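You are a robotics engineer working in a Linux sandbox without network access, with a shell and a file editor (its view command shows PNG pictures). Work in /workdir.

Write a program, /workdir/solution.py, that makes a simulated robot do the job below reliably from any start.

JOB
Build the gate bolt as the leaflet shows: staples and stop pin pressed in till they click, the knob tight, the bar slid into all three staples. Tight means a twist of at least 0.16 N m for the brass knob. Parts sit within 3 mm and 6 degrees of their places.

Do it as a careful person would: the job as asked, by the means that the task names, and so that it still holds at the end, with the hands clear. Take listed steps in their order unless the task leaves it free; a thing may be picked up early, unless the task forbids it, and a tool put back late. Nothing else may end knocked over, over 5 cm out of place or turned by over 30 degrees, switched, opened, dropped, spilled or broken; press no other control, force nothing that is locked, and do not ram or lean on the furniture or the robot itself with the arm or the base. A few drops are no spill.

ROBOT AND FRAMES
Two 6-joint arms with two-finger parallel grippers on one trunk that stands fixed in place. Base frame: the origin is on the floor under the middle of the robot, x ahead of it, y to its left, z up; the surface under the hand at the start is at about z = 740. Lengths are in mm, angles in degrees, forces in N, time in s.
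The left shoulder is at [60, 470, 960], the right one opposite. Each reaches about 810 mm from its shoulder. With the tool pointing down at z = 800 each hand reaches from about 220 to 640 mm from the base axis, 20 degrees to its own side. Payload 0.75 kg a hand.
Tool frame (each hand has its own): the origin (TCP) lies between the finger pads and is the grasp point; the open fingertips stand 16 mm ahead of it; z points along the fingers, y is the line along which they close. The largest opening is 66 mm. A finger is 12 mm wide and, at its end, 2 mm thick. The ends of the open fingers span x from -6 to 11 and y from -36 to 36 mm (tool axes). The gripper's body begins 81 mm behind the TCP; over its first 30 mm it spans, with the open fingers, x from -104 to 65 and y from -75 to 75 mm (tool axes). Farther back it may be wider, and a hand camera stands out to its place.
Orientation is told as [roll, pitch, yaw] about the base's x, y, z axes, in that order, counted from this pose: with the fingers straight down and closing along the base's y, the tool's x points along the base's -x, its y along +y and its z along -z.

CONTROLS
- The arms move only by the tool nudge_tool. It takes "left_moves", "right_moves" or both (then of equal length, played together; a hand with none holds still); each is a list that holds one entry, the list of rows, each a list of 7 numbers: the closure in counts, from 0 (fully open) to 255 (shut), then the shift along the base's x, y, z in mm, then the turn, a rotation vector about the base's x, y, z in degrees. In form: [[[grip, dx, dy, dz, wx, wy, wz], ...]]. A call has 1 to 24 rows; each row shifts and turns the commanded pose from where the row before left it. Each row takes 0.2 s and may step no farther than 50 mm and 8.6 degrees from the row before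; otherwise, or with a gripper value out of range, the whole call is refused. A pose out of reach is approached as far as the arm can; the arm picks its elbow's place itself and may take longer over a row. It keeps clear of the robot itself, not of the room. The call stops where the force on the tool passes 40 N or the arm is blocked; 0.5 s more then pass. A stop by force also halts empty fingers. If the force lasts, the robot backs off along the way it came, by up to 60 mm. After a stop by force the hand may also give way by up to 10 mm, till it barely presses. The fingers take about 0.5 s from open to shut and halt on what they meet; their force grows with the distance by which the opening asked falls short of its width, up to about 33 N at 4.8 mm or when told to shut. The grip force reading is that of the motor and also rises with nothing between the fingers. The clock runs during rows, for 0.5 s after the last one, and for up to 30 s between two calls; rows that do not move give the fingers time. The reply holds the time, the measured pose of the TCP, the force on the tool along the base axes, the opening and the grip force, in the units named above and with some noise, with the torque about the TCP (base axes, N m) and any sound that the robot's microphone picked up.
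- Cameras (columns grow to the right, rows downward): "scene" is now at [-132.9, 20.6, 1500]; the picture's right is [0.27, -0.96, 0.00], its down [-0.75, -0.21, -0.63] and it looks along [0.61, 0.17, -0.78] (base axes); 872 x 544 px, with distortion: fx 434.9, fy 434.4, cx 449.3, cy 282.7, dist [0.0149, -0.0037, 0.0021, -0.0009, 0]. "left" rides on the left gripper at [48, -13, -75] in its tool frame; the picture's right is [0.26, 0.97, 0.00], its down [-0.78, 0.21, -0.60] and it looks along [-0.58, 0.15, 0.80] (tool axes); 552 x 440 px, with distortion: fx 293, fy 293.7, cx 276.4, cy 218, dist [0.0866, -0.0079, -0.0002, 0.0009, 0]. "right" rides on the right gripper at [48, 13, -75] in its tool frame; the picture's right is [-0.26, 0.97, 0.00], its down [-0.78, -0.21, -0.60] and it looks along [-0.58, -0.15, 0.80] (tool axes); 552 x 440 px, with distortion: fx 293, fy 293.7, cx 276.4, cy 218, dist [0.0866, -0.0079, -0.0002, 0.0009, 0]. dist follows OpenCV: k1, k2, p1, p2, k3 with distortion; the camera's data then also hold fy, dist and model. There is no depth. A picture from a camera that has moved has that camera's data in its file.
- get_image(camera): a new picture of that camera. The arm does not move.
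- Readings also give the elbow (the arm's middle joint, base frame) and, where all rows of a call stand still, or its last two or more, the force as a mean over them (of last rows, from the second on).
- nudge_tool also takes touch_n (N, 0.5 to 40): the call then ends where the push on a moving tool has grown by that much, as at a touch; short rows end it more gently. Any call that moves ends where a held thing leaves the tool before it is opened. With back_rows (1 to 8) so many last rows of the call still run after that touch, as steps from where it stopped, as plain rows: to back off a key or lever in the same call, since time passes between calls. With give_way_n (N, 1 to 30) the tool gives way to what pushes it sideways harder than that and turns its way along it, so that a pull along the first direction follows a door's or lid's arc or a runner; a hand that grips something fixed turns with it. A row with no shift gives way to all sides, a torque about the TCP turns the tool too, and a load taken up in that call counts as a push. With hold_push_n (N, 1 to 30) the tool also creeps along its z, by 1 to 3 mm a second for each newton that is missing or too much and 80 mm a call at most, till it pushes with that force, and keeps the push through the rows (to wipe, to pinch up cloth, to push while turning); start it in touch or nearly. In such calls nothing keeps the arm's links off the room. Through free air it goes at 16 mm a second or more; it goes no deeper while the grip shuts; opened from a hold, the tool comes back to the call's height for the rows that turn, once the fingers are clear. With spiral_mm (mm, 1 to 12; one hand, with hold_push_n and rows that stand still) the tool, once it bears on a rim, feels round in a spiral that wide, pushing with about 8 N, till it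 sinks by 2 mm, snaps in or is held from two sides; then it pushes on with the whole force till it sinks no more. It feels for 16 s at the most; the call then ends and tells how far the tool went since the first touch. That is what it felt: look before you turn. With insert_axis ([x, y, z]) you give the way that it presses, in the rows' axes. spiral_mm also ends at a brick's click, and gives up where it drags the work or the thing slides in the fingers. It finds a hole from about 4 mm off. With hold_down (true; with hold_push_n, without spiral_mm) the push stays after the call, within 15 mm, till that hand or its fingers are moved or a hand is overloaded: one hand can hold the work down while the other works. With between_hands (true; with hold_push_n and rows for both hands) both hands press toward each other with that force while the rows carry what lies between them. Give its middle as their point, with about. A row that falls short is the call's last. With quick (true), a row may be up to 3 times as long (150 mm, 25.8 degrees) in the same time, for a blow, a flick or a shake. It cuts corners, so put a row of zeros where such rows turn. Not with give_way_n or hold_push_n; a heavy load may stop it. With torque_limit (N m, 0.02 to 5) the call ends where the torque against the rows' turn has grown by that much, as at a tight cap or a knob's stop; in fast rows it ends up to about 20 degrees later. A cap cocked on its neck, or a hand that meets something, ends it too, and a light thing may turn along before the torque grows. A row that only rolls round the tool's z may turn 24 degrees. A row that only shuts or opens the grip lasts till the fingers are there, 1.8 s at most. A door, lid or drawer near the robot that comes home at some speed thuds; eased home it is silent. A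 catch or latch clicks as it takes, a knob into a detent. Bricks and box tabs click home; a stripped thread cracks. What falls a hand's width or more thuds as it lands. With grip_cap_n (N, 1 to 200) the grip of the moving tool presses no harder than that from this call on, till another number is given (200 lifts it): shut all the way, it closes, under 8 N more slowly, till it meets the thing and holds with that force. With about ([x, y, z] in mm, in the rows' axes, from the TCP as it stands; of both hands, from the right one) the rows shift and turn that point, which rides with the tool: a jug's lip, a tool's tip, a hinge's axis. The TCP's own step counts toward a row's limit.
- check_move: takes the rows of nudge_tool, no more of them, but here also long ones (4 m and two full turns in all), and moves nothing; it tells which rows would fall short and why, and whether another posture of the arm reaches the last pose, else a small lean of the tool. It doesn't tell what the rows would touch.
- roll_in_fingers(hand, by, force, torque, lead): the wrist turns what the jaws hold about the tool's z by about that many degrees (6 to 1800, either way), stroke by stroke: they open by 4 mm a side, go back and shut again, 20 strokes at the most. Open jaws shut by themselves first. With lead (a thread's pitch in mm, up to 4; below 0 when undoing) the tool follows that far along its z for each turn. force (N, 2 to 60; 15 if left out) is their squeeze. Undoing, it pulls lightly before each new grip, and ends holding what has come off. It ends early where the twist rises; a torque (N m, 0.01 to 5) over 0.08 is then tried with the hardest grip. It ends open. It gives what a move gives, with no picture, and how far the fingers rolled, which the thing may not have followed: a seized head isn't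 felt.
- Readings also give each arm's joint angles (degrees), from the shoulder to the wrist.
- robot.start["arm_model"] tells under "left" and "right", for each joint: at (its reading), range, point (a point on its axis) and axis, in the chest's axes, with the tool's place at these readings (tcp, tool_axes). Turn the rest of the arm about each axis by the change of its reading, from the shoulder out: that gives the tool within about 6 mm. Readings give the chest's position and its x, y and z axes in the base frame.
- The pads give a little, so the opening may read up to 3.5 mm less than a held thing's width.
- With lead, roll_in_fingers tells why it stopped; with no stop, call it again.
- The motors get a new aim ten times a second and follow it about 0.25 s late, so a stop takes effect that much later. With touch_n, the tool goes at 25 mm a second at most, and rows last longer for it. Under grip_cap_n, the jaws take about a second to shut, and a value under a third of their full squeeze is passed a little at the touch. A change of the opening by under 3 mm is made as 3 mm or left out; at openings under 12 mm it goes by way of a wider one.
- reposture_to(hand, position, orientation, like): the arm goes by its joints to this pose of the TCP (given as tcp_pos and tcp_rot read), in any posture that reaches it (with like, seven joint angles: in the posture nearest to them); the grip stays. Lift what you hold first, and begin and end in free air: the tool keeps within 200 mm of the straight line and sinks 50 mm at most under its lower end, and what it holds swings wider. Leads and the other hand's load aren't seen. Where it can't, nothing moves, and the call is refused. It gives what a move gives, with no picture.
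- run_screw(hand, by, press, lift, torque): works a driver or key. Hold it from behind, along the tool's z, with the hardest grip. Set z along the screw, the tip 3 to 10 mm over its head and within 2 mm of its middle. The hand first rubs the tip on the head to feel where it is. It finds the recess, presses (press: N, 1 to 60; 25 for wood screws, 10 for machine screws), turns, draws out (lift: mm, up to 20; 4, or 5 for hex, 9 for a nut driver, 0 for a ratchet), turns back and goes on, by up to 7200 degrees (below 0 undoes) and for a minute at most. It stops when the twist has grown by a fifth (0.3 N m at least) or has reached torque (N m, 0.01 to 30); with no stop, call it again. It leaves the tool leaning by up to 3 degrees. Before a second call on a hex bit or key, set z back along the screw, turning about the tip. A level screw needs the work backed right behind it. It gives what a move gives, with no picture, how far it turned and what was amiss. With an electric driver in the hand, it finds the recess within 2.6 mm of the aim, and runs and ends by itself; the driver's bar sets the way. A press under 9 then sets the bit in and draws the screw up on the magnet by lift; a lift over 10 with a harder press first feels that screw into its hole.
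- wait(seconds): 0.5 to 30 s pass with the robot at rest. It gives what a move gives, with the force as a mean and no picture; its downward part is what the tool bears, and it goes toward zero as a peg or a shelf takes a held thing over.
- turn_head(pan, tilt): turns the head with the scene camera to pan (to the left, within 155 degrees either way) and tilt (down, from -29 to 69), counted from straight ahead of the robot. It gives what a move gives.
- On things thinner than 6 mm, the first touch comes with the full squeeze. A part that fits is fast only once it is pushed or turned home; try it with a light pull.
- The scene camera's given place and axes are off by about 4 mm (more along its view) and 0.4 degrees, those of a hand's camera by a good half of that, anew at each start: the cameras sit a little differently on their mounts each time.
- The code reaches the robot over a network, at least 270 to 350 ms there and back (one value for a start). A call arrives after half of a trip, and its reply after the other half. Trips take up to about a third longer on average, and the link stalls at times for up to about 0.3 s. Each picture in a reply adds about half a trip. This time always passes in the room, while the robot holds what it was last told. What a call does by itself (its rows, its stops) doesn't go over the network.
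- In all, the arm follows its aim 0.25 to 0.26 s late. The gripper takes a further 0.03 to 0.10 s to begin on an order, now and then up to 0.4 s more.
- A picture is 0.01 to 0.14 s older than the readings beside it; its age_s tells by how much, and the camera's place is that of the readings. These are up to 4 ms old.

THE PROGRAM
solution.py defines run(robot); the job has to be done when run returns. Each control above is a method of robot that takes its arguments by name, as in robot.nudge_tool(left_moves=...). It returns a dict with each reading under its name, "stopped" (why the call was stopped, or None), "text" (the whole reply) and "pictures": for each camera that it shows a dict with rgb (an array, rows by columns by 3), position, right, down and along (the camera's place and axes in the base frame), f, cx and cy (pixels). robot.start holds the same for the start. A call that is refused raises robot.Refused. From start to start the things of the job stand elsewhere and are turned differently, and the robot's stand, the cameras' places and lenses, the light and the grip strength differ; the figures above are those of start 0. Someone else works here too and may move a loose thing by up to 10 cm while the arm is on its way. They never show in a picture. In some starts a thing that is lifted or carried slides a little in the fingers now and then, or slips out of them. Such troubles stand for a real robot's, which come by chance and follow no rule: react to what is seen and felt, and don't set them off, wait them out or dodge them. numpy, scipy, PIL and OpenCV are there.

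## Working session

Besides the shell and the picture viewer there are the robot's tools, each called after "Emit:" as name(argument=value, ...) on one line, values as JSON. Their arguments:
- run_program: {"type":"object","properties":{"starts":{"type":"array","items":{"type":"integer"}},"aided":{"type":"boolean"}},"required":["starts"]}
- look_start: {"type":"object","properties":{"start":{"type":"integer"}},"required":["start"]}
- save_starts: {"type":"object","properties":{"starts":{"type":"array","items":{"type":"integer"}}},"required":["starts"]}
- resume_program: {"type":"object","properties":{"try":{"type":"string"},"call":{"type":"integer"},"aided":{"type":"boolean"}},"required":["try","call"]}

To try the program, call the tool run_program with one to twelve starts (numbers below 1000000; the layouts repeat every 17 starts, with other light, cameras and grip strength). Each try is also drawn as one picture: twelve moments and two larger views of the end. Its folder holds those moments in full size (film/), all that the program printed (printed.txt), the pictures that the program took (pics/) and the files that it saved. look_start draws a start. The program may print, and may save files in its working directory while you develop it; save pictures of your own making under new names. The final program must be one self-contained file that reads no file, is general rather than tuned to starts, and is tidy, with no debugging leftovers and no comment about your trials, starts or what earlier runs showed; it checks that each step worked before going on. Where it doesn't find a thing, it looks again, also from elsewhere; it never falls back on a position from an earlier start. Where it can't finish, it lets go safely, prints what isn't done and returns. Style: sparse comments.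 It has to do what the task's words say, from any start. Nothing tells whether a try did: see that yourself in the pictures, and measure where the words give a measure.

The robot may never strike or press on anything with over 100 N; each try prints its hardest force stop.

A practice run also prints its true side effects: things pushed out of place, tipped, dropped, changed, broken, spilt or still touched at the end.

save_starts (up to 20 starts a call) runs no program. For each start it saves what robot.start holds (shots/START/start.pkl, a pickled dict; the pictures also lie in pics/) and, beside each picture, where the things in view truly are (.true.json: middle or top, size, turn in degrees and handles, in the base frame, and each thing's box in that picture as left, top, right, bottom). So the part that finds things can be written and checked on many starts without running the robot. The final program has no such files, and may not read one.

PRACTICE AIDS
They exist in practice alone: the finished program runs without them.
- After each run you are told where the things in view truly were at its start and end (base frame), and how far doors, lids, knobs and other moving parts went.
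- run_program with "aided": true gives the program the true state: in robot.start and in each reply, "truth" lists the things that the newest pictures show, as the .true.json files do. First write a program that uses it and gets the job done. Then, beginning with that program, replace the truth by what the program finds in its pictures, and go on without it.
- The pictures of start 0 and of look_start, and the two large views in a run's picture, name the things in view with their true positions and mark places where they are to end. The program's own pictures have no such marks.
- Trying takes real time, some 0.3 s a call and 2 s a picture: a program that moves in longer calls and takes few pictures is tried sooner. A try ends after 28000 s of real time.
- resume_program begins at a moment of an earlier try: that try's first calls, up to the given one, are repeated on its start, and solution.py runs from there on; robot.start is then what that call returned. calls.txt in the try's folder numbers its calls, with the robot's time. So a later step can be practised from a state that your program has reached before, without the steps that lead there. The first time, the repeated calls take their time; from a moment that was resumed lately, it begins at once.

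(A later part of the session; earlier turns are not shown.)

```bash
cd /workdir && cat src/h_find.py src/i_survey.py
```

```text
# What each kind is told by: material, step and range of the turns tried, size of a map cell, width of the rim compared with it.
LOOKS = {'board': ('wood', 6, 180, 4, 14), 'rack': ('wood', 6, 180, 4, 14), 'rest': ('wood', 6, 180, 3, 9),
         'back plate': ('steel', 8, 180, 3, 10), 'bar': ('steel', 4, 180, 3, 10), 'keeper plate': ('steel', 10, 180, 3, 10),
         'knob': ('brass', 20, 360, 2, 7), 'staple': ('metal', 15, 360, 2, 6), 'pin': ('metal', 20, 360, 2, 6)}
WOOD, LEANING, SMALL = ('board', 'rack', 'rest'), ('back plate', 'keeper plate', 'bar'), ('staple', 'pin')
FLAT, ROUGH = np.array([(5, 5, 0.5, 0.3, 0.3, 6), (8, 8, 1.5, 0.3, 0.3, 8)])
SURE = {'back plate': 0.58, 'keeper plate': 0.58, 'bar': 0.6, 'knob': 0.5, 'staple': 0.45, 'pin': 0.48}


def level_grid(middle, half, cell):
    x, y = np.meshgrid(*[middle[k] + cell * np.arange(-(half[k] // cell), half[k] // cell + 1) for k in (0, 1)], indexing='ij')
    return np.stack([x, y, np.full_like(x, middle[2], float)], -1)


def matches(view, thing, middle, half, count=1, fine=1.0, lying=None):
    """The likeliest poses of a thing that lies within `half` of a point of a surface, by how it stands out from its rim."""
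    material, step, span, cell, rim = LOOKS[thing.name]
    cell, lying = cell * fine, thing.lying if lying is None else lying
    size = int((thing.radius + rim + 12) / cell)
    level = middle[2] + apply(lying, thing.middle)[2]
    grid = level_grid((*middle[:2], level), np.add(half, size * cell), cell)
    uv = view.project(grid)
    seen = ~covered(view.hidden, uv.reshape(-1, 2)).reshape(grid.shape[:2])
    if not seen.any():
        return []
    image = sample(view.maps[material], uv)
    around = [cv2.blur(a.astype(np.float32), (15, 15)) for a in (image * seen, seen)]
    image = np.where(seen, image, (around[0] + 0.02 * np.median(image[seen])) / (around[1] + 0.02)).astype(np.float32)
    eye, scores, yaws = view.eye[:3, 3], [], np.arange(0, span, step)
    for yaw in yaws:
        whole, inside = np.zeros((2, 2 * size + 1, 2 * size + 1), np.uint8)
        for X, kind in placed(thing.shape, pose(middle, (0, 0, yaw)) @ lying):
            X = eye + (X - eye) * ((level - eye[2]) / (X[:, 2:] - eye[2]))
            hull = cv2.convexHull(((X - middle)[:, 1::-1] / cell + size).astype(np.float32))[:, 0]
            paint(whole, hull)
            if kind != 'hole':
                paint(inside, hull, int(material != 'wood' or kind == 'wood'))
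        ring = cv2.dilate(whole, cv2.getStructuringElement(cv2.MORPH_ELLIPSE, (2 * int(rim / cell) + 1,) * 2)) - whole
        scores.append(cv2.matchTemplate(image, (inside / inside.sum() - ring / ring.sum()).astype(np.float32), cv2.TM_CCORR))
    best, yaw, spots = np.max(scores, 0), yaws[np.argmax(scores, 0)], grid[size:-size, size:-size]
    best[~seen[size:-size, size:-size]] = 0
    found = []
    for _ in range(count):
        k = np.unravel_index(np.argmax(best), best.shape)
        found.append((float(best[k]), pose((*spots[k][:2], middle[2]), (0, 0, yaw[k])) @ lying))
        best[norm(spots - spots[k], axis=2) < 22] = 0
    return found


def outlined(views, thing, reach):
    """The pose, within reach of a thing's and turned in any way, in which its outline lies best on edges."""
    centre, offsets = thing.centre, level_grid((0, 0, 0), (reach, reach), 1.5).reshape(-1, 3)
    moves = [view.project(centre + offsets) - view.project(centre) for view in views]
    poses, scores = [pose(centre) @ turn(z=yaw) @ pose(-centre) @ thing.pose for yaw in range(0, 360, 10)], []
    for M in poses:
        outlines = [view.outline(thing.shape, M) for view in views]
        drops = np.concatenate([view.drops(materials, uv[:, None] + move, 1.5 * normal)
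                                for view, move, (_, uv, normal, materials) in zip(views, moves, outlines)])
        scores.append(drops.clip(0, 0.35).sum(0) / (len(drops) + 10))
    k, j = divmod(np.argmax(scores), len(offsets))
    return pose(offsets[j]) @ poses[k]


def table_and_leaflet(view):
    """The outline of the table top, and the leaflet that stands on it."""
    def hull(mask, size, share, inset=0):
        mask = cv2.morphologyEx(mask.astype(np.uint8), cv2.MORPH_OPEN, np.ones((size, size)))
        blobs = cv2.findContours(mask, cv2.RETR_EXTERNAL, cv2.CHAIN_APPROX_NONE)[0]
        if not blobs:
            raise Trouble('the table and the leaflet are not in sight')
        least = share * max(map(cv2.contourArea, blobs))
        inside = np.zeros(mask.shape, np.uint8)
        paint(inside, cv2.convexHull(np.concatenate([blob for blob in blobs if cv2.contourArea(blob) >= least]))[:, 0])
        return cv2.erode(inside, np.ones((2 * inset + 1,) * 2), borderValue=0) > 0

    grid = level_grid((550, 0, TABLE), (320, 860), 4)
    green, steel, light = (sample(view.maps[name], view.project(grid)) for name in ('green', 'steel', 'light'))
    green = cv2.blur(green, (5, 5)) > 0.5 * np.percentile(green[:, 130:300], 65)
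    light -= np.median(light[green])
    top, safe = (hull(green & (light > -1), 15, 0.1, inset) for inset in (0, 5))
    outline = grid[safe][cv2.convexHull(grid[safe][:, :2].astype(np.float32), returnPoints=False)[:, 0]]
    sheet = grid[hull(top & (steel > 0.6) & (light > -0.3) & (grid[..., 0] > 560), 2, 1)]
    foot = min((turn(z=yaw) for yaw in range(-30, 31)), key=lambda M: np.ptp(np.percentile(sheet @ M[:3, 0], (0, 12))))
    X = apply(inv(foot), sheet)
    X = X[X[:, 0] < X[:, 0].min() + 25]
    y0, y1 = X[:, 1].min() - 10, X[:, 1].max() + 10
    leaflet = Thing('leaflet', [(box(0, 60, y0, y1, 0, 120), 'paper'), (box(20, 140, y0, y1, 120, 275), 'paper')])
    return outline, leaflet.at(foot @ shift(X[:, 0].min(), 0, TABLE))


def inland(outline, z):
    """How far points, given as complex numbers, lie within an outline."""
    corners = flat(outline.T)
    sides = np.roll(corners, -1) - corners
    return ((z[..., None] - corners) * sides.conj() / abs(sides)).imag.min(-1)


def spot(view, thing, middle, half):
    """The best fit of a large thing among its likeliest places."""
    likely = matches(view, thing, np.add(middle, (0, 0, 7 * (thing.name in LEANING))), half, 3 if thing.name == 'rest' else 1)
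    doubt = ROUGH * [1, 1, 3 if thing.name in LEANING else 1, 1, 1, 1]
    return best_fit(fit([view], thing.shape, M @ turn(z=yaw), doubt, FINE) for _, M in likely for yaw in (0, 180))


def rests(thing, others):
    """Whether the table and the other things can bear a thing in its pose."""
    X = apply(thing.pose, thing.skin if thing.name in LEANING else thing.corners)
    gaps = np.min([X[:, 2] - TABLE] + [other.gaps(X) for other in others], 0)
    feet = X[gaps < 3.5, :2].astype(np.float32)
    return gaps.min() > -4 and len(feet) > 0 and cv2.pointPolygonTest(cv2.convexHull(feet), tuple(thing.centre[:2]), True) > -7


def search(views, thing, supports, near, reach=26):
    """The best fit of a thing near where it is taken to be: in any posture, on the table or on one of the supports."""
    level, leaning = [10, 10, 1, 0.5, 0.5, 15], [10, 10, 6, 12, 12, 12]
    yaws = {'back plate': (0,), 'keeper plate': (0, 90), 'bar': (0, 180)}.get(thing.name, (0, 180, 25, -25))
    spots = [(*thing.centre[:2], z) for z in {TABLE} | {apply(support.pose, support.hi[0])[2] for support in supports}]
    starts = [(weight, nudged(M @ pose(thing.middle), np.r_[0, 0, 0, 0, 0, yaw]) @ pose(-thing.middle), level)
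              for point in spots for weight, lying in [(1, thing.lying)] + [(0.85, lying) for lying in thing.odd]
              for _, M in matches(views[0], thing, point, (reach, reach), 1, 0.5, lying) for yaw in yaws]
    if thing.name in SMALL:
        starts += [(1, outlined(views, thing.at(pose(point) @ thing.lying), reach), level) for point in spots]
    if supports or thing.name in LEANING:
        starts += [(0.92 * weight, M @ turn(x=roll), leaning) for weight, M, _ in starts + [(1, thing.pose, None)]
                   for roll in ((0, 25, -25, 45, -45) if thing.name == 'bar' and M[2, 2] > 0.9 else (0,))]
    else:
        starts.append((0.98, thing.pose, level))
    fits = [(weight, fit(views, thing.showing(M), M, doubt)) for weight, M, doubt in starts]
    merit = lambda pair: pair[0] * pair[1].score * (1 if rests(thing.at(pair[1].pose), near) else 0.75)
    if supports or thing.name in LEANING:
        M = max(fits, key=merit)[1].pose
        fits += [(0.92, fit(views, thing.showing(M), M @ turn(z=yaw), leaning)) for yaw in yaws[:1 + (thing.name in LEANING)]]
    return max(fits, key=merit)[1]


PARKED = {hand: shift(250, -480 * SIDE[hand], 1050) @ DOWN for hand in SIDE}
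MIDDLE, HALF = np.array([470, 50, TABLE]), (220, 680)


class Survey:
    """Keeps track of where everything is."""

    def __init__(self, robot):
        self.robot, self.cal, self.random, self.sounds = robot, Calibration(), np.random.default_rng(0), []
        self.arms = self.left, self.right = [Arm(robot, hand, self.cal, self.sounds) for hand in SIDE]
        self.builder = self.left
        self.things, self.lost, self.board, self.table, self.surveyed = [ROBOT], [], None, None, False
        self.fruitless = collections.deque(maxlen=60)

    def named(self, name):
        return [thing for thing in self.things if thing.name == name]

    def blocks(self):
        return self.named('board') + self.named('rack')

    def besides(self, thing):
        return [other for other in self.things if other is not thing]

    def free_space(self, X, things):
        """How far points on the table stay from the things and from its edge."""
        return min(clearance(X, things, table=False), 7 + inland(self.table, flat(X.T)).min() / 3)

    def park(self, arm):
        if gap(arm.tool, PARKED[arm.hand])[0] > 60:
            arm.travel(PARKED[arm.hand], self.things)

    def use(self, arm):
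        self.park(self.right if arm is self.left else self.left)
        return arm

    def nearer_arm(self, point):
        if norm((point - shoulder(self.builder.hand))[:2]) < 640:
            return self.builder
        return self.left if point[1] > 0 else self.right

    def overview(self):
        for arm in self.arms:
            self.park(arm)
        view = View(self.robot.get_image(camera='scene')['pictures']['scene'])
        view.camera, view.state, view.eye = 'scene', view.told, self.cal.eye('scene', view.told)[0]
        return view.without([(apply(arm.tool, np.r_[BODY, finger_points(66)]), 'metal') for arm in self.arms], 6)

    def headroom(self, M):
        X = spread(M, np.r_[BODY, finger_points(66)])
        return min(clearance(X, self.things) - 30, X[:, 2].min() - TABLE - 55)

    def look_from(self, arm, M):
        if M is None:
            raise Trouble('there is no place to look from')
        self.use(arm).open_to(66)
        arm.travel(M, self.things)
        return arm.look()

    def view_of(self, arm, point, distances=(190, 230, 290, 360), unlike=(), along=-EZ, spots=None):
        """A picture of a point and of the spots around it, as nearly along a direction as the arm allows
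        and from another side than the views in `unlike` and those that were of no use."""
        spots = point[None] if spots is None else spots
        former = [view.eye[:3, 3] for view in unlike] + [eye for target, eye in self.fruitless if norm(target - point) < 30]
        blocks = [(inv(thing.pose), thing.shape[0][0]) for thing in self.blocks() if thing.distance(point[None]) > 0]

        def bound(M):
            ease = arm.ease(M)
            if ease <= 0:
                return ease
            sight = point - apply(M, MOUNT[arm.hand][:3, 3])
            novelty = min([30] + [angle(sight, point - eye) for eye in former]) / 30
            return (min(ease, 12) * novelty * (distances[0] / norm(sight)) ** 1.5 * (1 - angle(sight, along) / 100)
                    * (0.1 + arm.sees(M, spots)) ** 4 / (1 + norm(arm.solve(M) - arm.q) / 600))

        def exact(M):
            eye = apply(M, MOUNT[arm.hand][:3, 3])
            behind = sum(shaded(apply(A, eye), apply(A, spots + 4 * EZ), [block]).mean() for A, block in blocks)
            return min(self.headroom(M), bound(M) / (1 + 4 * behind))

        poses = [aimed(arm.hand, point, d, yaw, lean, tilt)
                 for yaw in range(0, 360, 30) for lean in (0, 20, -20) for tilt in range(-45, 46, 15) for d in distances]
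        return self.look_from(arm, best_of(poses, bound, exact))

    def telling_view(self, arm, things):
        """The view of one of the things that tells most about the arm's errors, and how much that is."""
        options = []
        for _ in range(900):
            thing = things[self.random.integers(len(things))]
            x, distance, *angles = self.random.uniform((-60, 170, -180, -30, -55), (60, 340, 180, 30, 55))
            point = apply(thing.pose, thing.middle + x * EX)
            M = aimed(arm.hand, point, distance, *angles)
            if arm.ease(M) > 8 and angle(point - apply(M, MOUNT[arm.hand][:3, 3]), -EZ) < 55:
                options.append((self.cal.surprise(arm.hand, arm.solve(M), thing.mark) * (1 - distance / 1000), thing, M))
        return best_of(options, lambda option: option[0], lambda option: 100 * self.headroom(option[2]))

    def sight_mark(self, view, thing):
        """Fits a thing in a view whose camera is still in doubt, and learns from it."""
        guess = thing.pose if thing.mark is None else self.cal.mark(thing.mark)
        if thing.mark is None:
            likely = [M for _, M in matches(view, thing, [*guess[:2, 3], TABLE], (70, 70))]
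            starts = [M @ turn(z=yaw) for M in likely + [guess] for yaw in (0, 180)]
            doubt = np.diag([10, 10, 6, 2, 2, 3]) ** 2
        else:
            starts, doubt = [guess], self.cal.expect(view, thing.mark)
        fits = []
        while len(fits) < 20 and (not fits or len(fits) % len(starts) or best_fit(fits).score < 0.82):
            M = starts[len(fits) % len(starts)]
            start = nudged(M, self.random.multivariate_normal(np.zeros(6), doubt) * (len(fits) >= len(starts)))
            fits.append(fit([view], thing.shape, M, [30, 30, 30, 8, 8, 8], WIDE if len(fits) or doubt[0, 0] > 9 else NEAR, start))
        found = best_fit(fits)
        if found.score < 0.7 or found.count < 90:
            return False
        if thing.mark is None:
            thing.mark = self.cal.new_mark(thing.laid_at(found.pose[:, 3], heading(found.pose[:, 0])).pose)
        else:
            miss = np.r_[found.pose[:3, 3] - guess[:3, 3], rotvec(found.pose[:3, :3] @ guess[:3, :3].T)]
            if miss @ solve(doubt + inv(found.weight + 1e-6 * np.eye(6)), miss) > 70:
                return False
        self.cal.add(view, thing.mark, found)
        thing.pose = self.cal.mark(thing.mark)
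        return True

    def calibrate(self, arm, things, count):
        for thing in things:
            views = []
            while thing.mark is None:
                if len(views) == 3:
                    raise Trouble(f'the {thing.name} is not where it was')
                views.append(self.view_of(arm, thing.centre, (290, 340, 400), views))
                self.sight_mark(views[-1], thing)
        misses = 0
        while count:
            choice = self.telling_view(arm, things)
            if choice is None or misses == 3:
                raise Trouble(f'the {arm.hand} camera does not see the {things[0].name} as expected')
            seen = self.sight_mark(self.look_from(arm, choice[2]), choice[1])
            count, misses = count - seen, 0 if seen else misses + 1
        for thing in things:
            thing.pose = self.cal.mark(thing.mark)

    def bare(self, view, things, wood=True):
        """The view with the things, or just their darker pieces, and all beyond the table hidden."""
        pieces = [piece for thing in things if thing is not ROBOT for piece in thing.solid]
        view = view.without([piece for piece in pieces if wood or piece[1] != 'wood'], 4)
        view.hidden |= 1 - cv2.erode(view.mask([(self.table, 'green')]), np.ones((5, 5), np.uint8))
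        return view

    def lay_out(self, view):
        """Takes the places of the larger things from the scene camera's view."""
        self.table, leaflet = table_and_leaflet(view)
        self.things = [ROBOT, leaflet] + [thing for thing in self.things if thing.mark is not None]
        for name in ('board', 'rack', 'rest', 'back plate', 'bar', 'keeper plate', 'knob'):
            if not self.named(name):
                known = [thing for thing in self.things if thing.name != 'rest']
                self.things.append(KINDS[name].at(spot(self.bare(view, known), KINDS[name], MIDDLE, HALF).pose))
        self.board = self.named('board')[0]

    def survey(self):
        self.robot.turn_head(pan=5, tilt=55)
        self.cal.reset()
        self.things, self.lost = [ROBOT], []
        self.lay_out(self.overview())
        rack = self.named('rack')[0]
        self.calibrate(self.left, [self.board], 6)
        self.calibrate(self.right, [rack, self.board], 7)
        view = self.overview()
        for thing in (self.board, rack):
            self.sight_mark(view, thing)
        self.lay_out(view.seen_from(self.cal.eye('scene', view.told)[0]))
        self.lost = [KINDS[name].at(rack.pose @ KINDS[name].lying) for name in ('staple', 'staple', 'staple', 'pin')]
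        self.surveyed = True

    def examine(self, guess, others):
        """What lies at the place of a guess, as the two best lit of a few views show it."""
        arm, views = self.nearer_arm(guess.centre), []
        supports = [thing for thing in others if thing.name in WOOD and thing.distance(apply(guess.pose, guess.skin)) < 15]
        near = [thing for thing in others if thing.distance(guess.centre[None], 200) < 200]
        gloom = lambda view: view.gloom(guess.centre)
        while len(views) < 2 or (len(views) < 4 and guess.name in SMALL and sorted(map(gloom, views))[1] > 0.6):
            views.append(self.view_of(arm, guess.centre, unlike=views, spots=guess.surroundings()))
        views = sorted(views, key=gloom)[:2]
        for thing in supports:
            doubt = FLAT if thing.mark is None else FLAT / 2
            found = fit([view.without(guess.solid) for view in views], thing.shape, thing.pose, doubt)
            if found.score > 0.5:
                thing.pose = found.pose
        if guess.name == 'knob':
            supports += [thing for thing in near if thing.name == 'bar' and thing.distance(guess.centre[None]) < 30]
        else:
            views = [view.without([piece for thing in near if thing.name not in WOOD for piece in thing.solid]) for view in views]
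        best, top = None, 0
        for name in SMALL if guess.name in SMALL else (guess.name,):
            kind = KINDS[name]
            found = search(views, guess if name == guess.name else kind.laid_at(guess.centre), supports, near)
            seen, merit = kind.at(found.pose), found.score * found.count ** 0.5
            if found.score > SURE[name] and found.count > (100 if name == 'staple' else 60) and merit > top:
                if name not in SMALL or np.mean([view.contrast(seen.solid) for view in views]) > 0.4:
                    best, top = seen, merit
        if best is None:
            self.fruitless += [(guess.centre, view.eye[:3, 3]) for view in views]
        elif best.name == 'bar':
            best.pose = self.find_bore(arm, best, views)
        return best

    def find_bore(self, arm, bar, views):
        """The bar's pose, told from those that look alike by its bore. A bore that is not seen is underneath."""
        def evidence(option):
            M, slid = option
            if M[2, 2] < -0.4:
                return -abs(slid)
            slant = lambda view: angle(view.eye[:3, 3] - bar.centre, M[:3, 2])
            if min(map(slant, views)) > 62 and len(views) < 5:
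                views.append(self.view_of(arm, bar.centre, along=-M[:3, 2] - 0.6 * EZ))
            view = min(views, key=slant)
            score = fit([view], BORE, M, [2, 2, 1, 0.5, 0.5, 0.5], FINE).score
            return (score - 0.4 - 0.06 * abs(slid) ** 0.5) * max(np.cos(slant(view) * RAD), 0.1)

        return max(((bar.pose @ turn(x=roll) @ turn(z=yaw) @ shift(slid), slid)
                    for roll in (0, 180) for yaw in (0, 180) for slid in (0, 6, -6, 12, -12, 17, -17)), key=evidence)[0]

    def lookouts(self, point):
        """Views in which to look for something lost at a point, each with its area and whether to leave out the wood."""
        wide = lambda p: (self.view_of(self.nearer_arm(p), p, (300, 350, 420)), p, (170, 170))
        views = [wide(np.r_[point[:2], TABLE])]
        yield *views[0], True
        views.append((self.overview(), MIDDLE, HALF))
        yield *views[1], True
        for view in views:
            yield *view, False
        for p in sorted(level_grid(MIDDLE - 20 * EX, (150, 600), 150).reshape(-1, 3), key=lambda p: norm(p - point)):
            yield *wide(p), True

    def seek(self, *hunches):
        """Looks for the lost parts until all are found."""
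        tried, lookouts = [], self.lookouts(self.lost[-1].centre) if self.lost else ()
        for view, middle, half, wood in lookouts:
            clues = [(score, KINDS[name].at(M)) for name in sorted({part.name for part in self.lost})
                     for score, M in matches(self.bare(view, self.things, wood), KINDS[name], middle, half, 5) if score > 0.33]
            for guess in [guess for _, guess in sorted(clues, key=lambda clue: -clue[0])] + list(hunches):
                if any(norm(guess.centre - point) < reach for point, reach in tried):
                    continue
                seen = self.examine(guess, self.things)
                tried.append((seen.centre, seen.radius + 10) if seen else (guess.centre, 14))
                part = next((part for part in self.lost if seen and part.name == seen.name), None)
                if part and all(norm(seen.centre - other.centre) > 12 for other in self.named(part.name)):
                    part.pose = seen.pose
                    self.lost.remove(part)
                    self.things.append(part)
                if not self.lost:
                    return
        if self.lost:
            raise Trouble(f'the {self.lost[0].name} is nowhere to be seen')

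    def locate(self, part):
        seen = self.examine(part, self.besides(part))
        if seen and seen.name == part.name:
            part.pose = seen.pose
        else:
            self.things.remove(part)
            self.lost.append(part)
            self.seek()

    def confirm(self, view, part):
        found = fit([view], part.showing(part.pose), part.pose, FLAT)
        if found.score < 0.6 * SURE[part.name]:
            raise Trouble(f'the {part.name} has moved')
        if found.score > SURE[part.name] - 0.08:
            part.pose = found.pose

    def see_board(self, *views):
        found = fit(views, self.board.shape, self.board.pose, [2, 2, 0.6, 0.15, 0.15, 0.6])
        if found.score < 0.4:
            self.board.mark = None
            raise Trouble('the board has moved')
        self.board.pose = found.pose

    def find_board(self, arm, views=0):
        self.board.mark = None
        self.calibrate(arm, [self.board], views)

    def review(self):
        """Checks with the scene camera that the wooden things are still where they were."""
        view = self.overview()
        for thing in [thing for thing in self.things if thing.name in WOOD]:
            clear = self.bare(view, [other for other in self.besides(thing) if other.name != 'rest'])
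            stayed = fit([clear], thing.shape, thing.pose, ROUGH, FINE)
            found = spot(clear, thing, (*thing.centre[:2], TABLE), (130, 130))
            M = min((found.pose, found.pose @ turn(z=180)), key=lambda M: gap(M, thing.pose)[1])
            if found.score > stayed.score - 0.03 and max(gap(M, thing.pose) / np.array([10, 4])) > 1:
                thing.pose, thing.mark = M, None
        if self.board.mark is None:
            self.find_board(self.nearer_arm(self.board.centre), 2)
```

```bash
cd /workdir && cat src/j_job.py src/k_board.py
```

```text
def plain_grips(part):
    """Grips from above on a part as it happens to lie, and how to set it down so that it falls onto its usual side."""
    X, found = apply(part.pose, part.corners), []
    for axis, askew in itertools.product(part.pose[:3, :3].T, (0, 20, -20)):
        across = rot(askew * EZ) @ np.r_[axis[:2], 0] / (norm(axis[:2]) + 1e-9)
        width = np.ptp(X @ across)
        point = np.r_[part.centre[:2], max(part.centre[2] - 2, X[:, 2].max() - 11)]
        if norm(axis[:2]) > 0.6 and width < 50 and part.gaps(point + 2 * EZ + np.outer(range(-25, 26), across)).min() < 0:
            found += [grip._replace(pose=inv(part.pose) @ grip.pose)
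                      for grip in grips(point, -EZ, across, width, LEANS, (6, 3.5), 0.4 - width / 250 - abs(askew) / 200, 3)]
    up = part.lying[:3, :3] @ part.pose[2, :3]
    tilt, axis = angle(up, EZ), np.cross(up, EZ)
    landing = pose(r=axis / (norm(axis) + 1e-9) * min(tilt, max(tilt - 42, 15))) @ part.lying if tilt < 120 else turn(x=180)
    return found, shift(z=1 - apply(landing, part.corners)[:, 2].min()) @ landing


class Handling(Survey):
    """One arm builds. The other only brings things within its reach."""

    def __init__(self, robot):
        super().__init__(robot)
        self.shunned = collections.deque(maxlen=4)

    @contextlib.contextmanager
    def trying(self, M):
        """A pose at which something goes wrong is shunned for a while."""
        self.shunned.append(M)
        yield
        self.shunned.pop()

    def leeway(self, M, opening, part=None):
        """How much room the hand has at a pose and on its way down to it. Zero is the least that will do."""
        if any(max(gap(M, other)) < 6 for other in self.shunned):
            return -10
        things = self.besides(part)
        tips = clearance(spread([above(M, z) for z in (2, 12)], finger_points(opening)), things, table=False)
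        return min(3 * (tips - 1.5), clearance(spread([M, above(M, 30)], BODY), things) - 7)

    def see_hold(self, arm, view):
        """Measures how the part sits in the fingers. They keep it centred, but it can slide and swing between them."""
        M, tips = view.tool @ arm.hold, view.tool @ pose(TIP)
        A = adjoint(pose(tips[:3, 3] - M[:3, 3], tips[:3, :3]))
        if arm.part.name in LEANING:
            rounds, doubt, enough = [[(0, 0, 0)]], [1.5, 0.4, 1.5, 1, 3, 1], 0.35
        else:
            rounds, doubt, enough = [[(0, 0, swing) for swing in (0, 8, -8, 16, -16)]], [2.5, 0.4, 2.5, 1, 8, 1], 0.58
        for slips in rounds + [itertools.product((0, 4, -4), (0, 4, -4), (0, 12, -12, 24, -24))]:
            starts = [tips @ shift(x, 0, z) @ turn(y=swing) @ inv(tips) @ M for x, z, swing in slips]
            found = max((fit([view], arm.part.shape, start, A @ np.diag(doubt) ** 2 @ A.T) for start in starts),
                        key=lambda found: found.score - 0.005 * gap(found.pose, M)[1])
            if found.score > enough:
                arm.hold = inv(view.tool) @ found.pose
                return
            enough = max(enough, 0.6)
        raise Trouble(f'the {arm.part.name} has slid in the fingers')

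    def reach_down(self, arm, G):
        arm.settle(above(G, 14), 1.5, 3)
        if arm.creep(above(G, 1), TIP, 4.5, (G - above(G, 1))[:3, 3]) > 1.5:
            raise Trouble('something is in the way of the fingers')
        arm.settle(G, 1.0, 0.8)

    def pick(self, arm, part, grip, landing):
        self.use(arm).open_to(grip.opening)
        arm.travel(above(part.pose @ grip.pose, 38), self.things)
        with self.trying(part.pose @ grip.pose):
            self.confirm(arm.look(), part)
            G = part.pose @ grip.pose
            self.reach_down(arm, G)
            off = untwist(pose(-TIP) @ inv(arm.tool) @ G @ pose(TIP)) * [1, 0, 1, 0, 1, 0]
            arm.open_to(0)
            if not max(grip.width - 4.5 if landing is part.lying else 0, EMPTY) < arm.opening < grip.width + 2:
                raise Trouble(f'the grip on the {part.name} failed')
        arm.part, arm.hold = part, pose(TIP) @ twist(off) @ pose(-TIP) @ inv(grip.pose)
        arm.taken = grip, landing
        self.things.remove(part)
        if part.name == 'bar':
            self.unthread(arm)
        arm.rise(35)

    def unthread(self, arm):
        """Draws the held bar back until no staple is over it."""
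        X = apply(inv(self.board.pose) @ arm.tool @ arm.hold, arm.part.skin)
        if (abs(X - (STAPLE_X[0], 0, 11)) < (14, 10, 10)).all(1).any():
            way = -self.board.pose[:3, 0]
            level = shift(z=self.board.pose[2, 3] + 13 - apply(arm.tool, arm.hold[:3, 3])[2]) @ arm.tool
            arm.creep(pose(way * (X[:, 0].max() - STAPLE_X[0] + 13)) @ level, TIP, 5, way)

    def release(self, arm, by=9):
        part, arm.part = arm.part, None
        part.pose = arm.tool @ arm.hold
        self.things.append(part)
        arm.open_to(arm.opening + by)

    def put_down(self, arm, place, by=9):
        part, G = arm.part, place @ arm.taken[1] @ inv(arm.hold)
        arm.travel(shift(z=25) @ G, self.things)
        arm.settle(shift(z=5) @ G, 2, 2)
        arm.creep(G)
        self.release(arm, by)
        part.pose = place @ part.lying
        if arm.taken[1] is not part.lying:
            arm.rise(0, 22)
        arm.rise(35)

    def seatings(self, part, seats):
        """The pairs of grip and seat with which the builder can put a part in, each with its merit."""
        arm, found = self.builder, []
        for grip, seat in itertools.product(part.mount, seats):
            G = shift(z=4) @ self.board.pose @ seat @ grip.pose
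            ease = min(arm.ease(G, shift(z=30) @ G), 18)
            if ease > 0:
                found.append((min(ease, self.leeway(G, grip.width + 8, part)), grip, seat))
        return [option for option in found if option[0] > 0]

    def plan_mount(self, part, seatings):
        """The seating whose grip also takes the part from where it lies."""
        return best_of(seatings, lambda o: o[1].weight * min(o[0], self.builder.ease(part.pose @ o[1].pose) - 2),
                       lambda o: o[1].weight * self.leeway(part.pose @ o[1].pose, o[1].opening, part))

    def takes(self, part):
        """The ways to take a part with either arm: their merit, the arm, the grip and the pose in which to set it down."""
        plain, landing = plain_grips(part)
        options = [(grip, part.lying) for grip in part.carry] + [(grip, landing) for grip in plain]
        found = []
        for arm, (grip, landing) in itertools.product(self.arms, options):
            ease = min(arm.ease(part.pose @ grip.pose), 16)
            if ease > 0:
                found.append((min(ease, self.leeway(part.pose @ grip.pose, grip.opening, part)), arm, grip, landing))
        return sorted((take for take in found if take[0] > 0), key=lambda take: -take[0] * take[2].weight)[:16]

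    def plan_move(self, part, takes, ready=(), keep_free=()):
        """One of the takes and a free place on the table, if `ready` grips are given a place where the builder can use one."""
        others = self.besides(part)
        near = lambda arm, x, y: abs(x + 1j * y - flat(shoulder(arm.hand))) < 720
        places = [pose((x, y, TABLE), (0, 0, yaw)) for x in range(295, 600, 22) for y in range(-660, 661, 22)
                  if any(near(take[1], x, y) for take in takes) and (near(self.builder, x, y) or not ready)
                  for yaw in range(0, 360, 30)]
        usable = lambda M: [(self.builder.ease(M @ grip.pose) - 4, grip) for grip in ready]
        places = [(M, max([min(ease, 16) for ease, _ in usable(M @ part.lying)], default=16)) for M in places]
        places = [place for place in places if place[1] > 0]

        @functools.cache
        def room(k):
            M = places[k][0] @ part.lying
            free = self.free_space(apply(M, part.skin), [*others, *keep_free]) - 12
            if free <= 0 or not ready:
                return free
            return min(free, max(self.leeway(M @ grip.pose, grip.opening, part) for ease, grip in usable(M) if ease > 0))

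        def weight(grip, k):
            return grip.weight / (1 + gap(places[k][0], part.pose)[0] / 2000)

        def bound(option):
            (merit, arm, grip, landing), k = option
            return weight(grip, k) * min(merit, places[k][1], arm.ease(places[k][0] @ landing @ grip.pose))

        def exact(option):
            (_, _, grip, landing), k = option
            if room(k) <= 0:
                return 0
            return weight(grip, k) * min(room(k), self.leeway(places[k][0] @ landing @ grip.pose, grip.width + 9, part))

        choice = best_of(itertools.product(takes, range(len(places))), bound, exact)
        return choice and (*choice[0][1:], places[choice[1]][0])

    def move(self, part, ready, keep_free=()):
        """Lays a part where it suits the `ready` grips, else nearer to the builder, else just out of the way."""
        takes = self.takes(part)
        if not takes:
            self.drag(part)
            return True
        plan = self.plan_move(part, takes, ready, keep_free)
        if not plan and all(take[1] is not self.builder for take in takes):
            plan = self.plan_move(part, takes, part.carry[:20:2], keep_free)
        if not plan and keep_free:
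            plan = self.plan_move(part, takes, (), keep_free)
        if plan:
            arm, grip, landing, place = plan
            self.pick(arm, part, grip, landing)
            self.put_down(arm, place)
        return bool(plan)

    def plan_touch(self, arm, top, part=None, way=(0, 0, 0)):
        """A pose with the shut fingers on a point, from which they can go a way, as upright as the arm and the room allow."""
        options = []
        for yaw, tilt in itertools.product(range(0, 360, 30), (0, 8, -8, 16, -16, 24, -24, 32, -32)):
            x, y, z = (rot(yaw * EZ) @ rot(tilt * EX)).T
            G = grasp(top - 4 * np.sign(tilt) * y, -z, x)
            if arm.ease(G, pose(way) @ G) > 0:
                options.append((G, 1 - abs(tilt) / 50))
        choice = best_of(options, lambda o: o[1] * min(arm.ease(o[0]), 18) / (1 + norm(arm.solve(o[0]) - arm.q) / 2000),
                         lambda o: o[1] * self.leeway(shift(z=5) @ o[0], 0, part))
        return choice and choice[0]

    def drag(self, part):
        """Draws a part that no grip can take into the open, under the shut fingers."""
        arm, X = self.nearer_arm(part.centre), apply(part.pose, part.skin)
        near = X[norm((X - part.centre)[:, :2], axis=1) < 25]
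        top = np.r_[part.centre[:2], near[:, 2].max()]
        room = lambda X: min(self.free_space(X, self.besides(part)), 30)
        way = max((rot(a * EZ) @ EX * 40 for a in range(0, 360, 20)),
                  key=lambda way: 2 * room(X + way / 4) + room(near + way) + room(X + way))
        G = self.plan_touch(arm, top, part, way)
        if G is None:
            raise Trouble(f'the fingers find no hold on the {part.name}')
        point = apply(inv(G), top)
        self.use(arm).open_to(0)
        arm.travel(shift(z=30) @ G, self.things)
        arm.settle(shift(z=8) @ G, 1, 2, point)
        arm.creep(shift(z=-3) @ G, point)
        arm.send([arm.aim + q - arm.q + arm.lean(-9 * EZ, point) for q in [arm.q] + arm.line(pose(way) @ arm.tool, 3)], still=2)
        part.pose = pose(0.45 * way) @ part.pose
        arm.rise(35)

    def turn_over(self, bar):
        """No grip can turn a bar that lies on its bore far enough, so it is tipped off the side of the board or the rack."""
        def bound(option):
            (merit, arm, grip, landing), place, below = option
            G = place @ landing @ grip.pose
            return grip.weight * min(merit, arm.ease(G, pose(below.mean(0) - place[:3, 3]) @ G))

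        def exact(option):
            (_, _, grip, landing), place, below = option
            return grip.weight * min(self.free_space(below, self.besides(bar)), self.leeway(place @ landing @ grip.pose, 50, bar))

        edges = [support.pose @ turn(z=side) @ shift(x, *support.hi[0, 1:]) for support in self.blocks()
                 for side in (0, 180) for x in (0, 25, -25)]
        choice = best_of([(take, edge @ shift(y=5) @ turn(z=yaw), apply(edge, lattice(-100, 100, 15, 55, -15, -14)))
                          for take in self.takes(bar) for edge in edges for yaw in (0, 180)], bound, exact)
        if choice:
            (_, arm, grip, landing), place, below = choice
            self.pick(arm, bar, grip, landing)
            self.put_down(arm, place, 32)
            bar.pose = pose(((below.mean(0) + place[:3, 3]) / 2 * [1, 1, 0] + TABLE * EZ), place[:3, :3]) @ bar.lying
        return bool(choice)

    def make_room(self, part):
        """Takes another part away from where both arms reach."""
        inside = [other for other in self.besides(part) if other.carry and MIDWAY.distance(apply(other.pose, other.skin)) < 10]
        for other in sorted(inside, key=lambda other: norm(other.centre - MIDWAY.centre)):
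            self.locate(other)
            if self.takes(other) and self.move(other, other.mount[:2], [MIDWAY]):
                return
        raise Trouble(f'there is no room for the {part.name}')

    def seat_of(self, part, seats):
        """The seat in which a part stands, perhaps not yet all the way down."""
        for seat in seats:
            off = untwist(inv(self.board.pose @ seat) @ part.pose)
            upright = norm(off[3:]) < (4 if part.name in LEANING else 14)
            if upright and norm(off[:2]) < 3 and off[2] < (2.5 if part.name in LEANING else 9):
                return seat

    def fetch(self, part, seats, done):
        """Takes a part in the builder's hand, if need be after laying it elsewhere. Returns the seat that suits the grip,
        or nothing if the part turns out to be in one of the places in `done`."""
        seatings = sorted(self.seatings(part, seats), key=lambda option: -option[0] * option[1].weight)
        if not seatings:
            raise Trouble(f'the place of the {part.name} is out of reach')
        for _ in range(8):
            self.locate(part)
            if self.seat_of(part, done) is not None:
                return None
            plan = self.plan_mount(part, seatings)
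            if plan:
                self.pick(self.builder, part, plan[1], part.lying)
                return plan[2]
            if part.name == 'bar' and part.pose[2, 2] < -0.9 and self.turn_over(part):
                continue
            if not self.move(part, list({id(grip): grip for _, grip, _ in seatings}.values())[:3]):
                self.make_room(part)
        raise Trouble(f'there is no good grip on the {part.name}')

    def let_go(self, arm):
        """Leaves a hand empty and clear of the things: what it still holds is laid on the table."""
        arm.send([], still=3)
        part = arm.part
        if part and arm.opening > EMPTY:
            arm.rise(30)
            part.pose = arm.tool @ arm.hold
            plan = self.plan_move(part, [(16, arm, *arm.taken)])
            if not plan:
                raise Trouble(f'there is no room to lay the {part.name} down')
            self.put_down(arm, plan[3])
        elif part:
            part.pose, arm.part = part.laid_at((arm.tool @ arm.hold)[:, 3]).pose, None
            self.lost.append(part)
        if arm.tip[2] < TABLE + 85:
            if arm.opening > EMPTY:
                arm.open_to(arm.opening + 9)
            arm.rise(45)


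# Places along the board's axis where the builder works, and how far from its shoulder they may be:
# with the board across its line of sight, and with the board in that line.
STATIONS = np.array([(-10, 575, 620), (102, 575, 620), (2, 560, 560), (-163, 570, 620), (-180, 600, 630), (PIN_X, 610, 610),
                     (-55, 535, 690), (35, 535, 690), (102, 535, 690)], float)
EDGE = np.unique(lattice(-150, 150, -58, 58, 0, 1, 15)[:, :2], axis=0) @ (1, 1j)
EDGE = EDGE[(abs(EDGE.real) == 150) | (abs(EDGE.imag) == 58)]
CORNERS = abs(EDGE) == abs(EDGE).max()
PEGS = np.array([x + 1j * y for x in (PEG_X[0], PEG_X[-1]) for y in (-PEG_Y, PEG_Y)])
PASSAGE = np.array([300 - 60j, 300, 300 + 60j, 350 - 50j, 350, 350 + 50j, 410])
COMPASS = np.exp(2j * np.pi * np.arange(16) / 16)
DRAG_RADIUS = 125.0
Pull = collections.namedtuple('Pull', 'hand peg way track')


def footprint(thing):
    """A function that gives the distances of points from the rectangle that a thing covers."""
    (x, y), size, yaw = cv2.minAreaRect(apply(thing.pose, thing.corners)[:, :2].astype(np.float32))

    def distance(z):
        z = (z - complex(x, y)) * np.exp(-1j * yaw * RAD)
        return np.hypot(np.maximum(abs(z.real) - size[0] / 2, 0), np.maximum(abs(z.imag) - size[1] / 2, 0))
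    return distance


def shortfall(hand, centre, axis, leaflet):
    """By how much the board's place misses what an arm needs to do the whole job. Below zero, there is that much to spare."""
    z = centre[:, None] + axis[:, None] * STATIONS[:, 0] - flat(shoulder(hand))
    along = abs((z / axis[:, None]).real) / abs(z)
    far = abs(z) - STATIONS[:, 1] - (STATIONS[:, 2] - STATIONS[:, 1]) * along ** np.where(STATIONS[:, 2] < 690, 2, 1)
    room = np.array([25, 95, 140, 95]) - leaflet(centre[:, None] + axis[:, None] * np.array([-260, -170, 0, 110]))
    return np.c_[far, 340 - abs(z), 300 * (along[:, -3:] - 0.85), room].max(1)


def plan_pulls(hand, board, things, table):
    """The cheapest way to pull the board to an arm by its pegs: the cost, the pulls and the parts in their way."""
    others = [thing for thing in things if thing is not board and thing is not ROBOT]
    prints = [footprint(thing) for thing in others]
    leaflet = prints[[thing.name for thing in others].index('leaflet')]
    centre, axis = np.array([flat(board.pose[:, 3])]), np.array([flat(board.pose[:, 0])])
    if shortfall(hand, centre, axis, leaflet)[0] < 0:
        return 0, [], []
    margins = [min(16, distance(centre + axis * EDGE).min() - 1.5) for distance in prints]
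    brink = min(0, inland(table, centre + axis * EDGE).min() - 1.5)
    fixed = np.array([not thing.carry for thing in others])
    beam, best = [(0, centre[0], axis[0], np.zeros(len(others), bool), [])], None
    for _ in range(4):
        moves = [(node, puller, peg, way) for node in beam for puller in SIDE for peg in PEGS for way in COMPASS
                 if abs(node[1] + node[2] * peg - flat(shoulder(puller))) < 665]
        if not moves:
            break
        cost, centre, axis, met = (np.array([move[0][k] for move in moves]) for k in range(4))
        base, peg, way = np.array([(flat(shoulder(puller)), peg, 12 * way) for _, puller, peg, way in moves]).T
        alive, track, nodes = np.ones(len(moves), bool), [], []
        for n in range(1, 19):
            lever = axis * peg
            axis = axis * np.exp(1j * (lever.conj() * way).imag / (DRAG_RADIUS ** 2 + abs(lever) ** 2))
            centre = centre + lever + way - axis * peg
            track.append((centre, axis))
            edge = centre[:, None] + axis[:, None] * EDGE
            met = met | np.array([distance(edge).min(1) < max(margin, 0.5) for distance, margin in zip(prints, margins)]).T
            alive &= ~met[:, fixed].any(1) & (inland(table, edge[:, CORNERS]).min(1) > brink)
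            alive &= abs(centre + axis * peg - base) < 665
            total, short = cost + 1 + n / 25 + 0.7 * met.sum(1), shortfall(hand, centre, axis, leaflet) + 14
            z = (PASSAGE - centre[:, None]) / axis[:, None]
            barred = ((abs(z.real) < 185) & (abs(z.imag) < 93)).mean(1)
            rank = total + np.maximum(short, 0) / 20 + np.maximum(short, -20) / 40 + 3 * barred ** 2
            nodes += [(rank[k], short[k], n, k, total[k] - 0.7 * met[k].sum(), centre[k], axis[k], met[k])
                      for k in np.flatnonzero(alive)]
        beam, seen = [], set()
        for rank, short, n, k, spent, c, a, hit in sorted(nodes, key=lambda node: node[0]):
            cell = (round(c.real / 35), round(c.imag / 35), round(np.angle(a) / 0.2))
            if (short < 0 and (not best or rank < best[0])) or (cell not in seen and len(beam) < 30):
                node, puller, grabbed, towards = moves[k]
                pulls = node[4] + [Pull(puller, grabbed, 12 * n * towards, [(cs[k], axes[k]) for cs, axes in track[:n]])]
                if short < 0 and (not best or rank < best[0]):
                    best = rank, pulls, [thing for thing, h in zip(others, hit) if h]
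                beam.append((spent, c, a, hit, pulls))
                seen.add(cell)
        if best and best[0] < min(node[0] for node in beam) + 1:
            break
    return best


class Staging(Handling):
    """Brings the board within the builder's reach."""

    def board_at(self, centre, axis):
        return self.board.laid_at((centre.real, centre.imag), np.angle(axis) / RAD)

    def choose_builder(self):
        def cost(arm):
            plan = plan_pulls(arm.hand, self.board, self.things, self.table)
            far = [part for part in self.things if part.carry and abs(flat(part.centre - shoulder(arm.hand))) > 600]
            return (plan[0] if plan else 100) + sum(1.8 if part.name in LEANING else 0.5 for part in far)
        self.builder = min(self.arms, key=cost)

    def pull(self, pull):
        arm, way = self.arms[pull.hand == 'right'], shift(pull.way.real, pull.way.imag)
        peg = lambda: apply(self.board.pose, (pull.peg.real, pull.peg.imag, 1.5))
        outward = heading(peg() + way[:3, 3] / 2 - shoulder(arm.hand))
        options = [grip for yaw in (90, 60, 120)
                   for grip in grips(peg(), -EZ, rot((outward + yaw) * EZ) @ EX, 6, LEANS, (8,), rise=4.9)]
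        ends = lambda grip: (grip.pose, way @ grip.pose)
        grip = best_of(options, lambda grip: grip.weight * min(arm.ease(*ends(grip)), 14),
                       lambda grip: grip.weight * (6 + min(self.leeway(M, grip.opening, self.board) for M in ends(grip))))
        if grip is None:
            raise Trouble('the board is out of reach')
        G = inv(self.board.pose) @ grip.pose
        self.use(arm).open_to(grip.opening)
        arm.travel(shift(z=38) @ grip.pose, self.things)
        with self.trying(grip.pose):
            self.see_board(arm.look())
            G = self.board.pose @ G
            self.reach_down(arm, G)
            arm.open_to(0)
            if not EMPTY < arm.opening < 8:
                raise Trouble('the grip on the peg failed')
        self.board.mark = None
        try:
            arm.glide(G, way @ G, 25)
        finally:
            done = min(gap(arm.tool, G)[0] / abs(pull.way), 1)
            self.board.pose = self.board_at(*pull.track[round(done * (len(pull.track) - 1))]).pose
        arm.open_to(grip.opening)
        arm.rise(40)
        self.find_board(arm)

    def bring_board(self):
        for _ in range(12):
            plan = plan_pulls(self.builder.hand, self.board, self.things, self.table)
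            if not plan:
                break
            _, pulls, in_the_way = plan
            if not pulls:
                return self.calibrate(self.builder, [self.board], 4)
            lane = [self.board_at(*state) for pull in pulls for state in pull.track[::-3]]
            for part in in_the_way:
                self.locate(part)
                if not self.move(part, part.mount[:2], lane):
                    raise Trouble(f'there is no room for the {part.name}')
            if not in_the_way:
                self.pull(pulls[0])
        raise Trouble('the board cannot be brought within reach')
```

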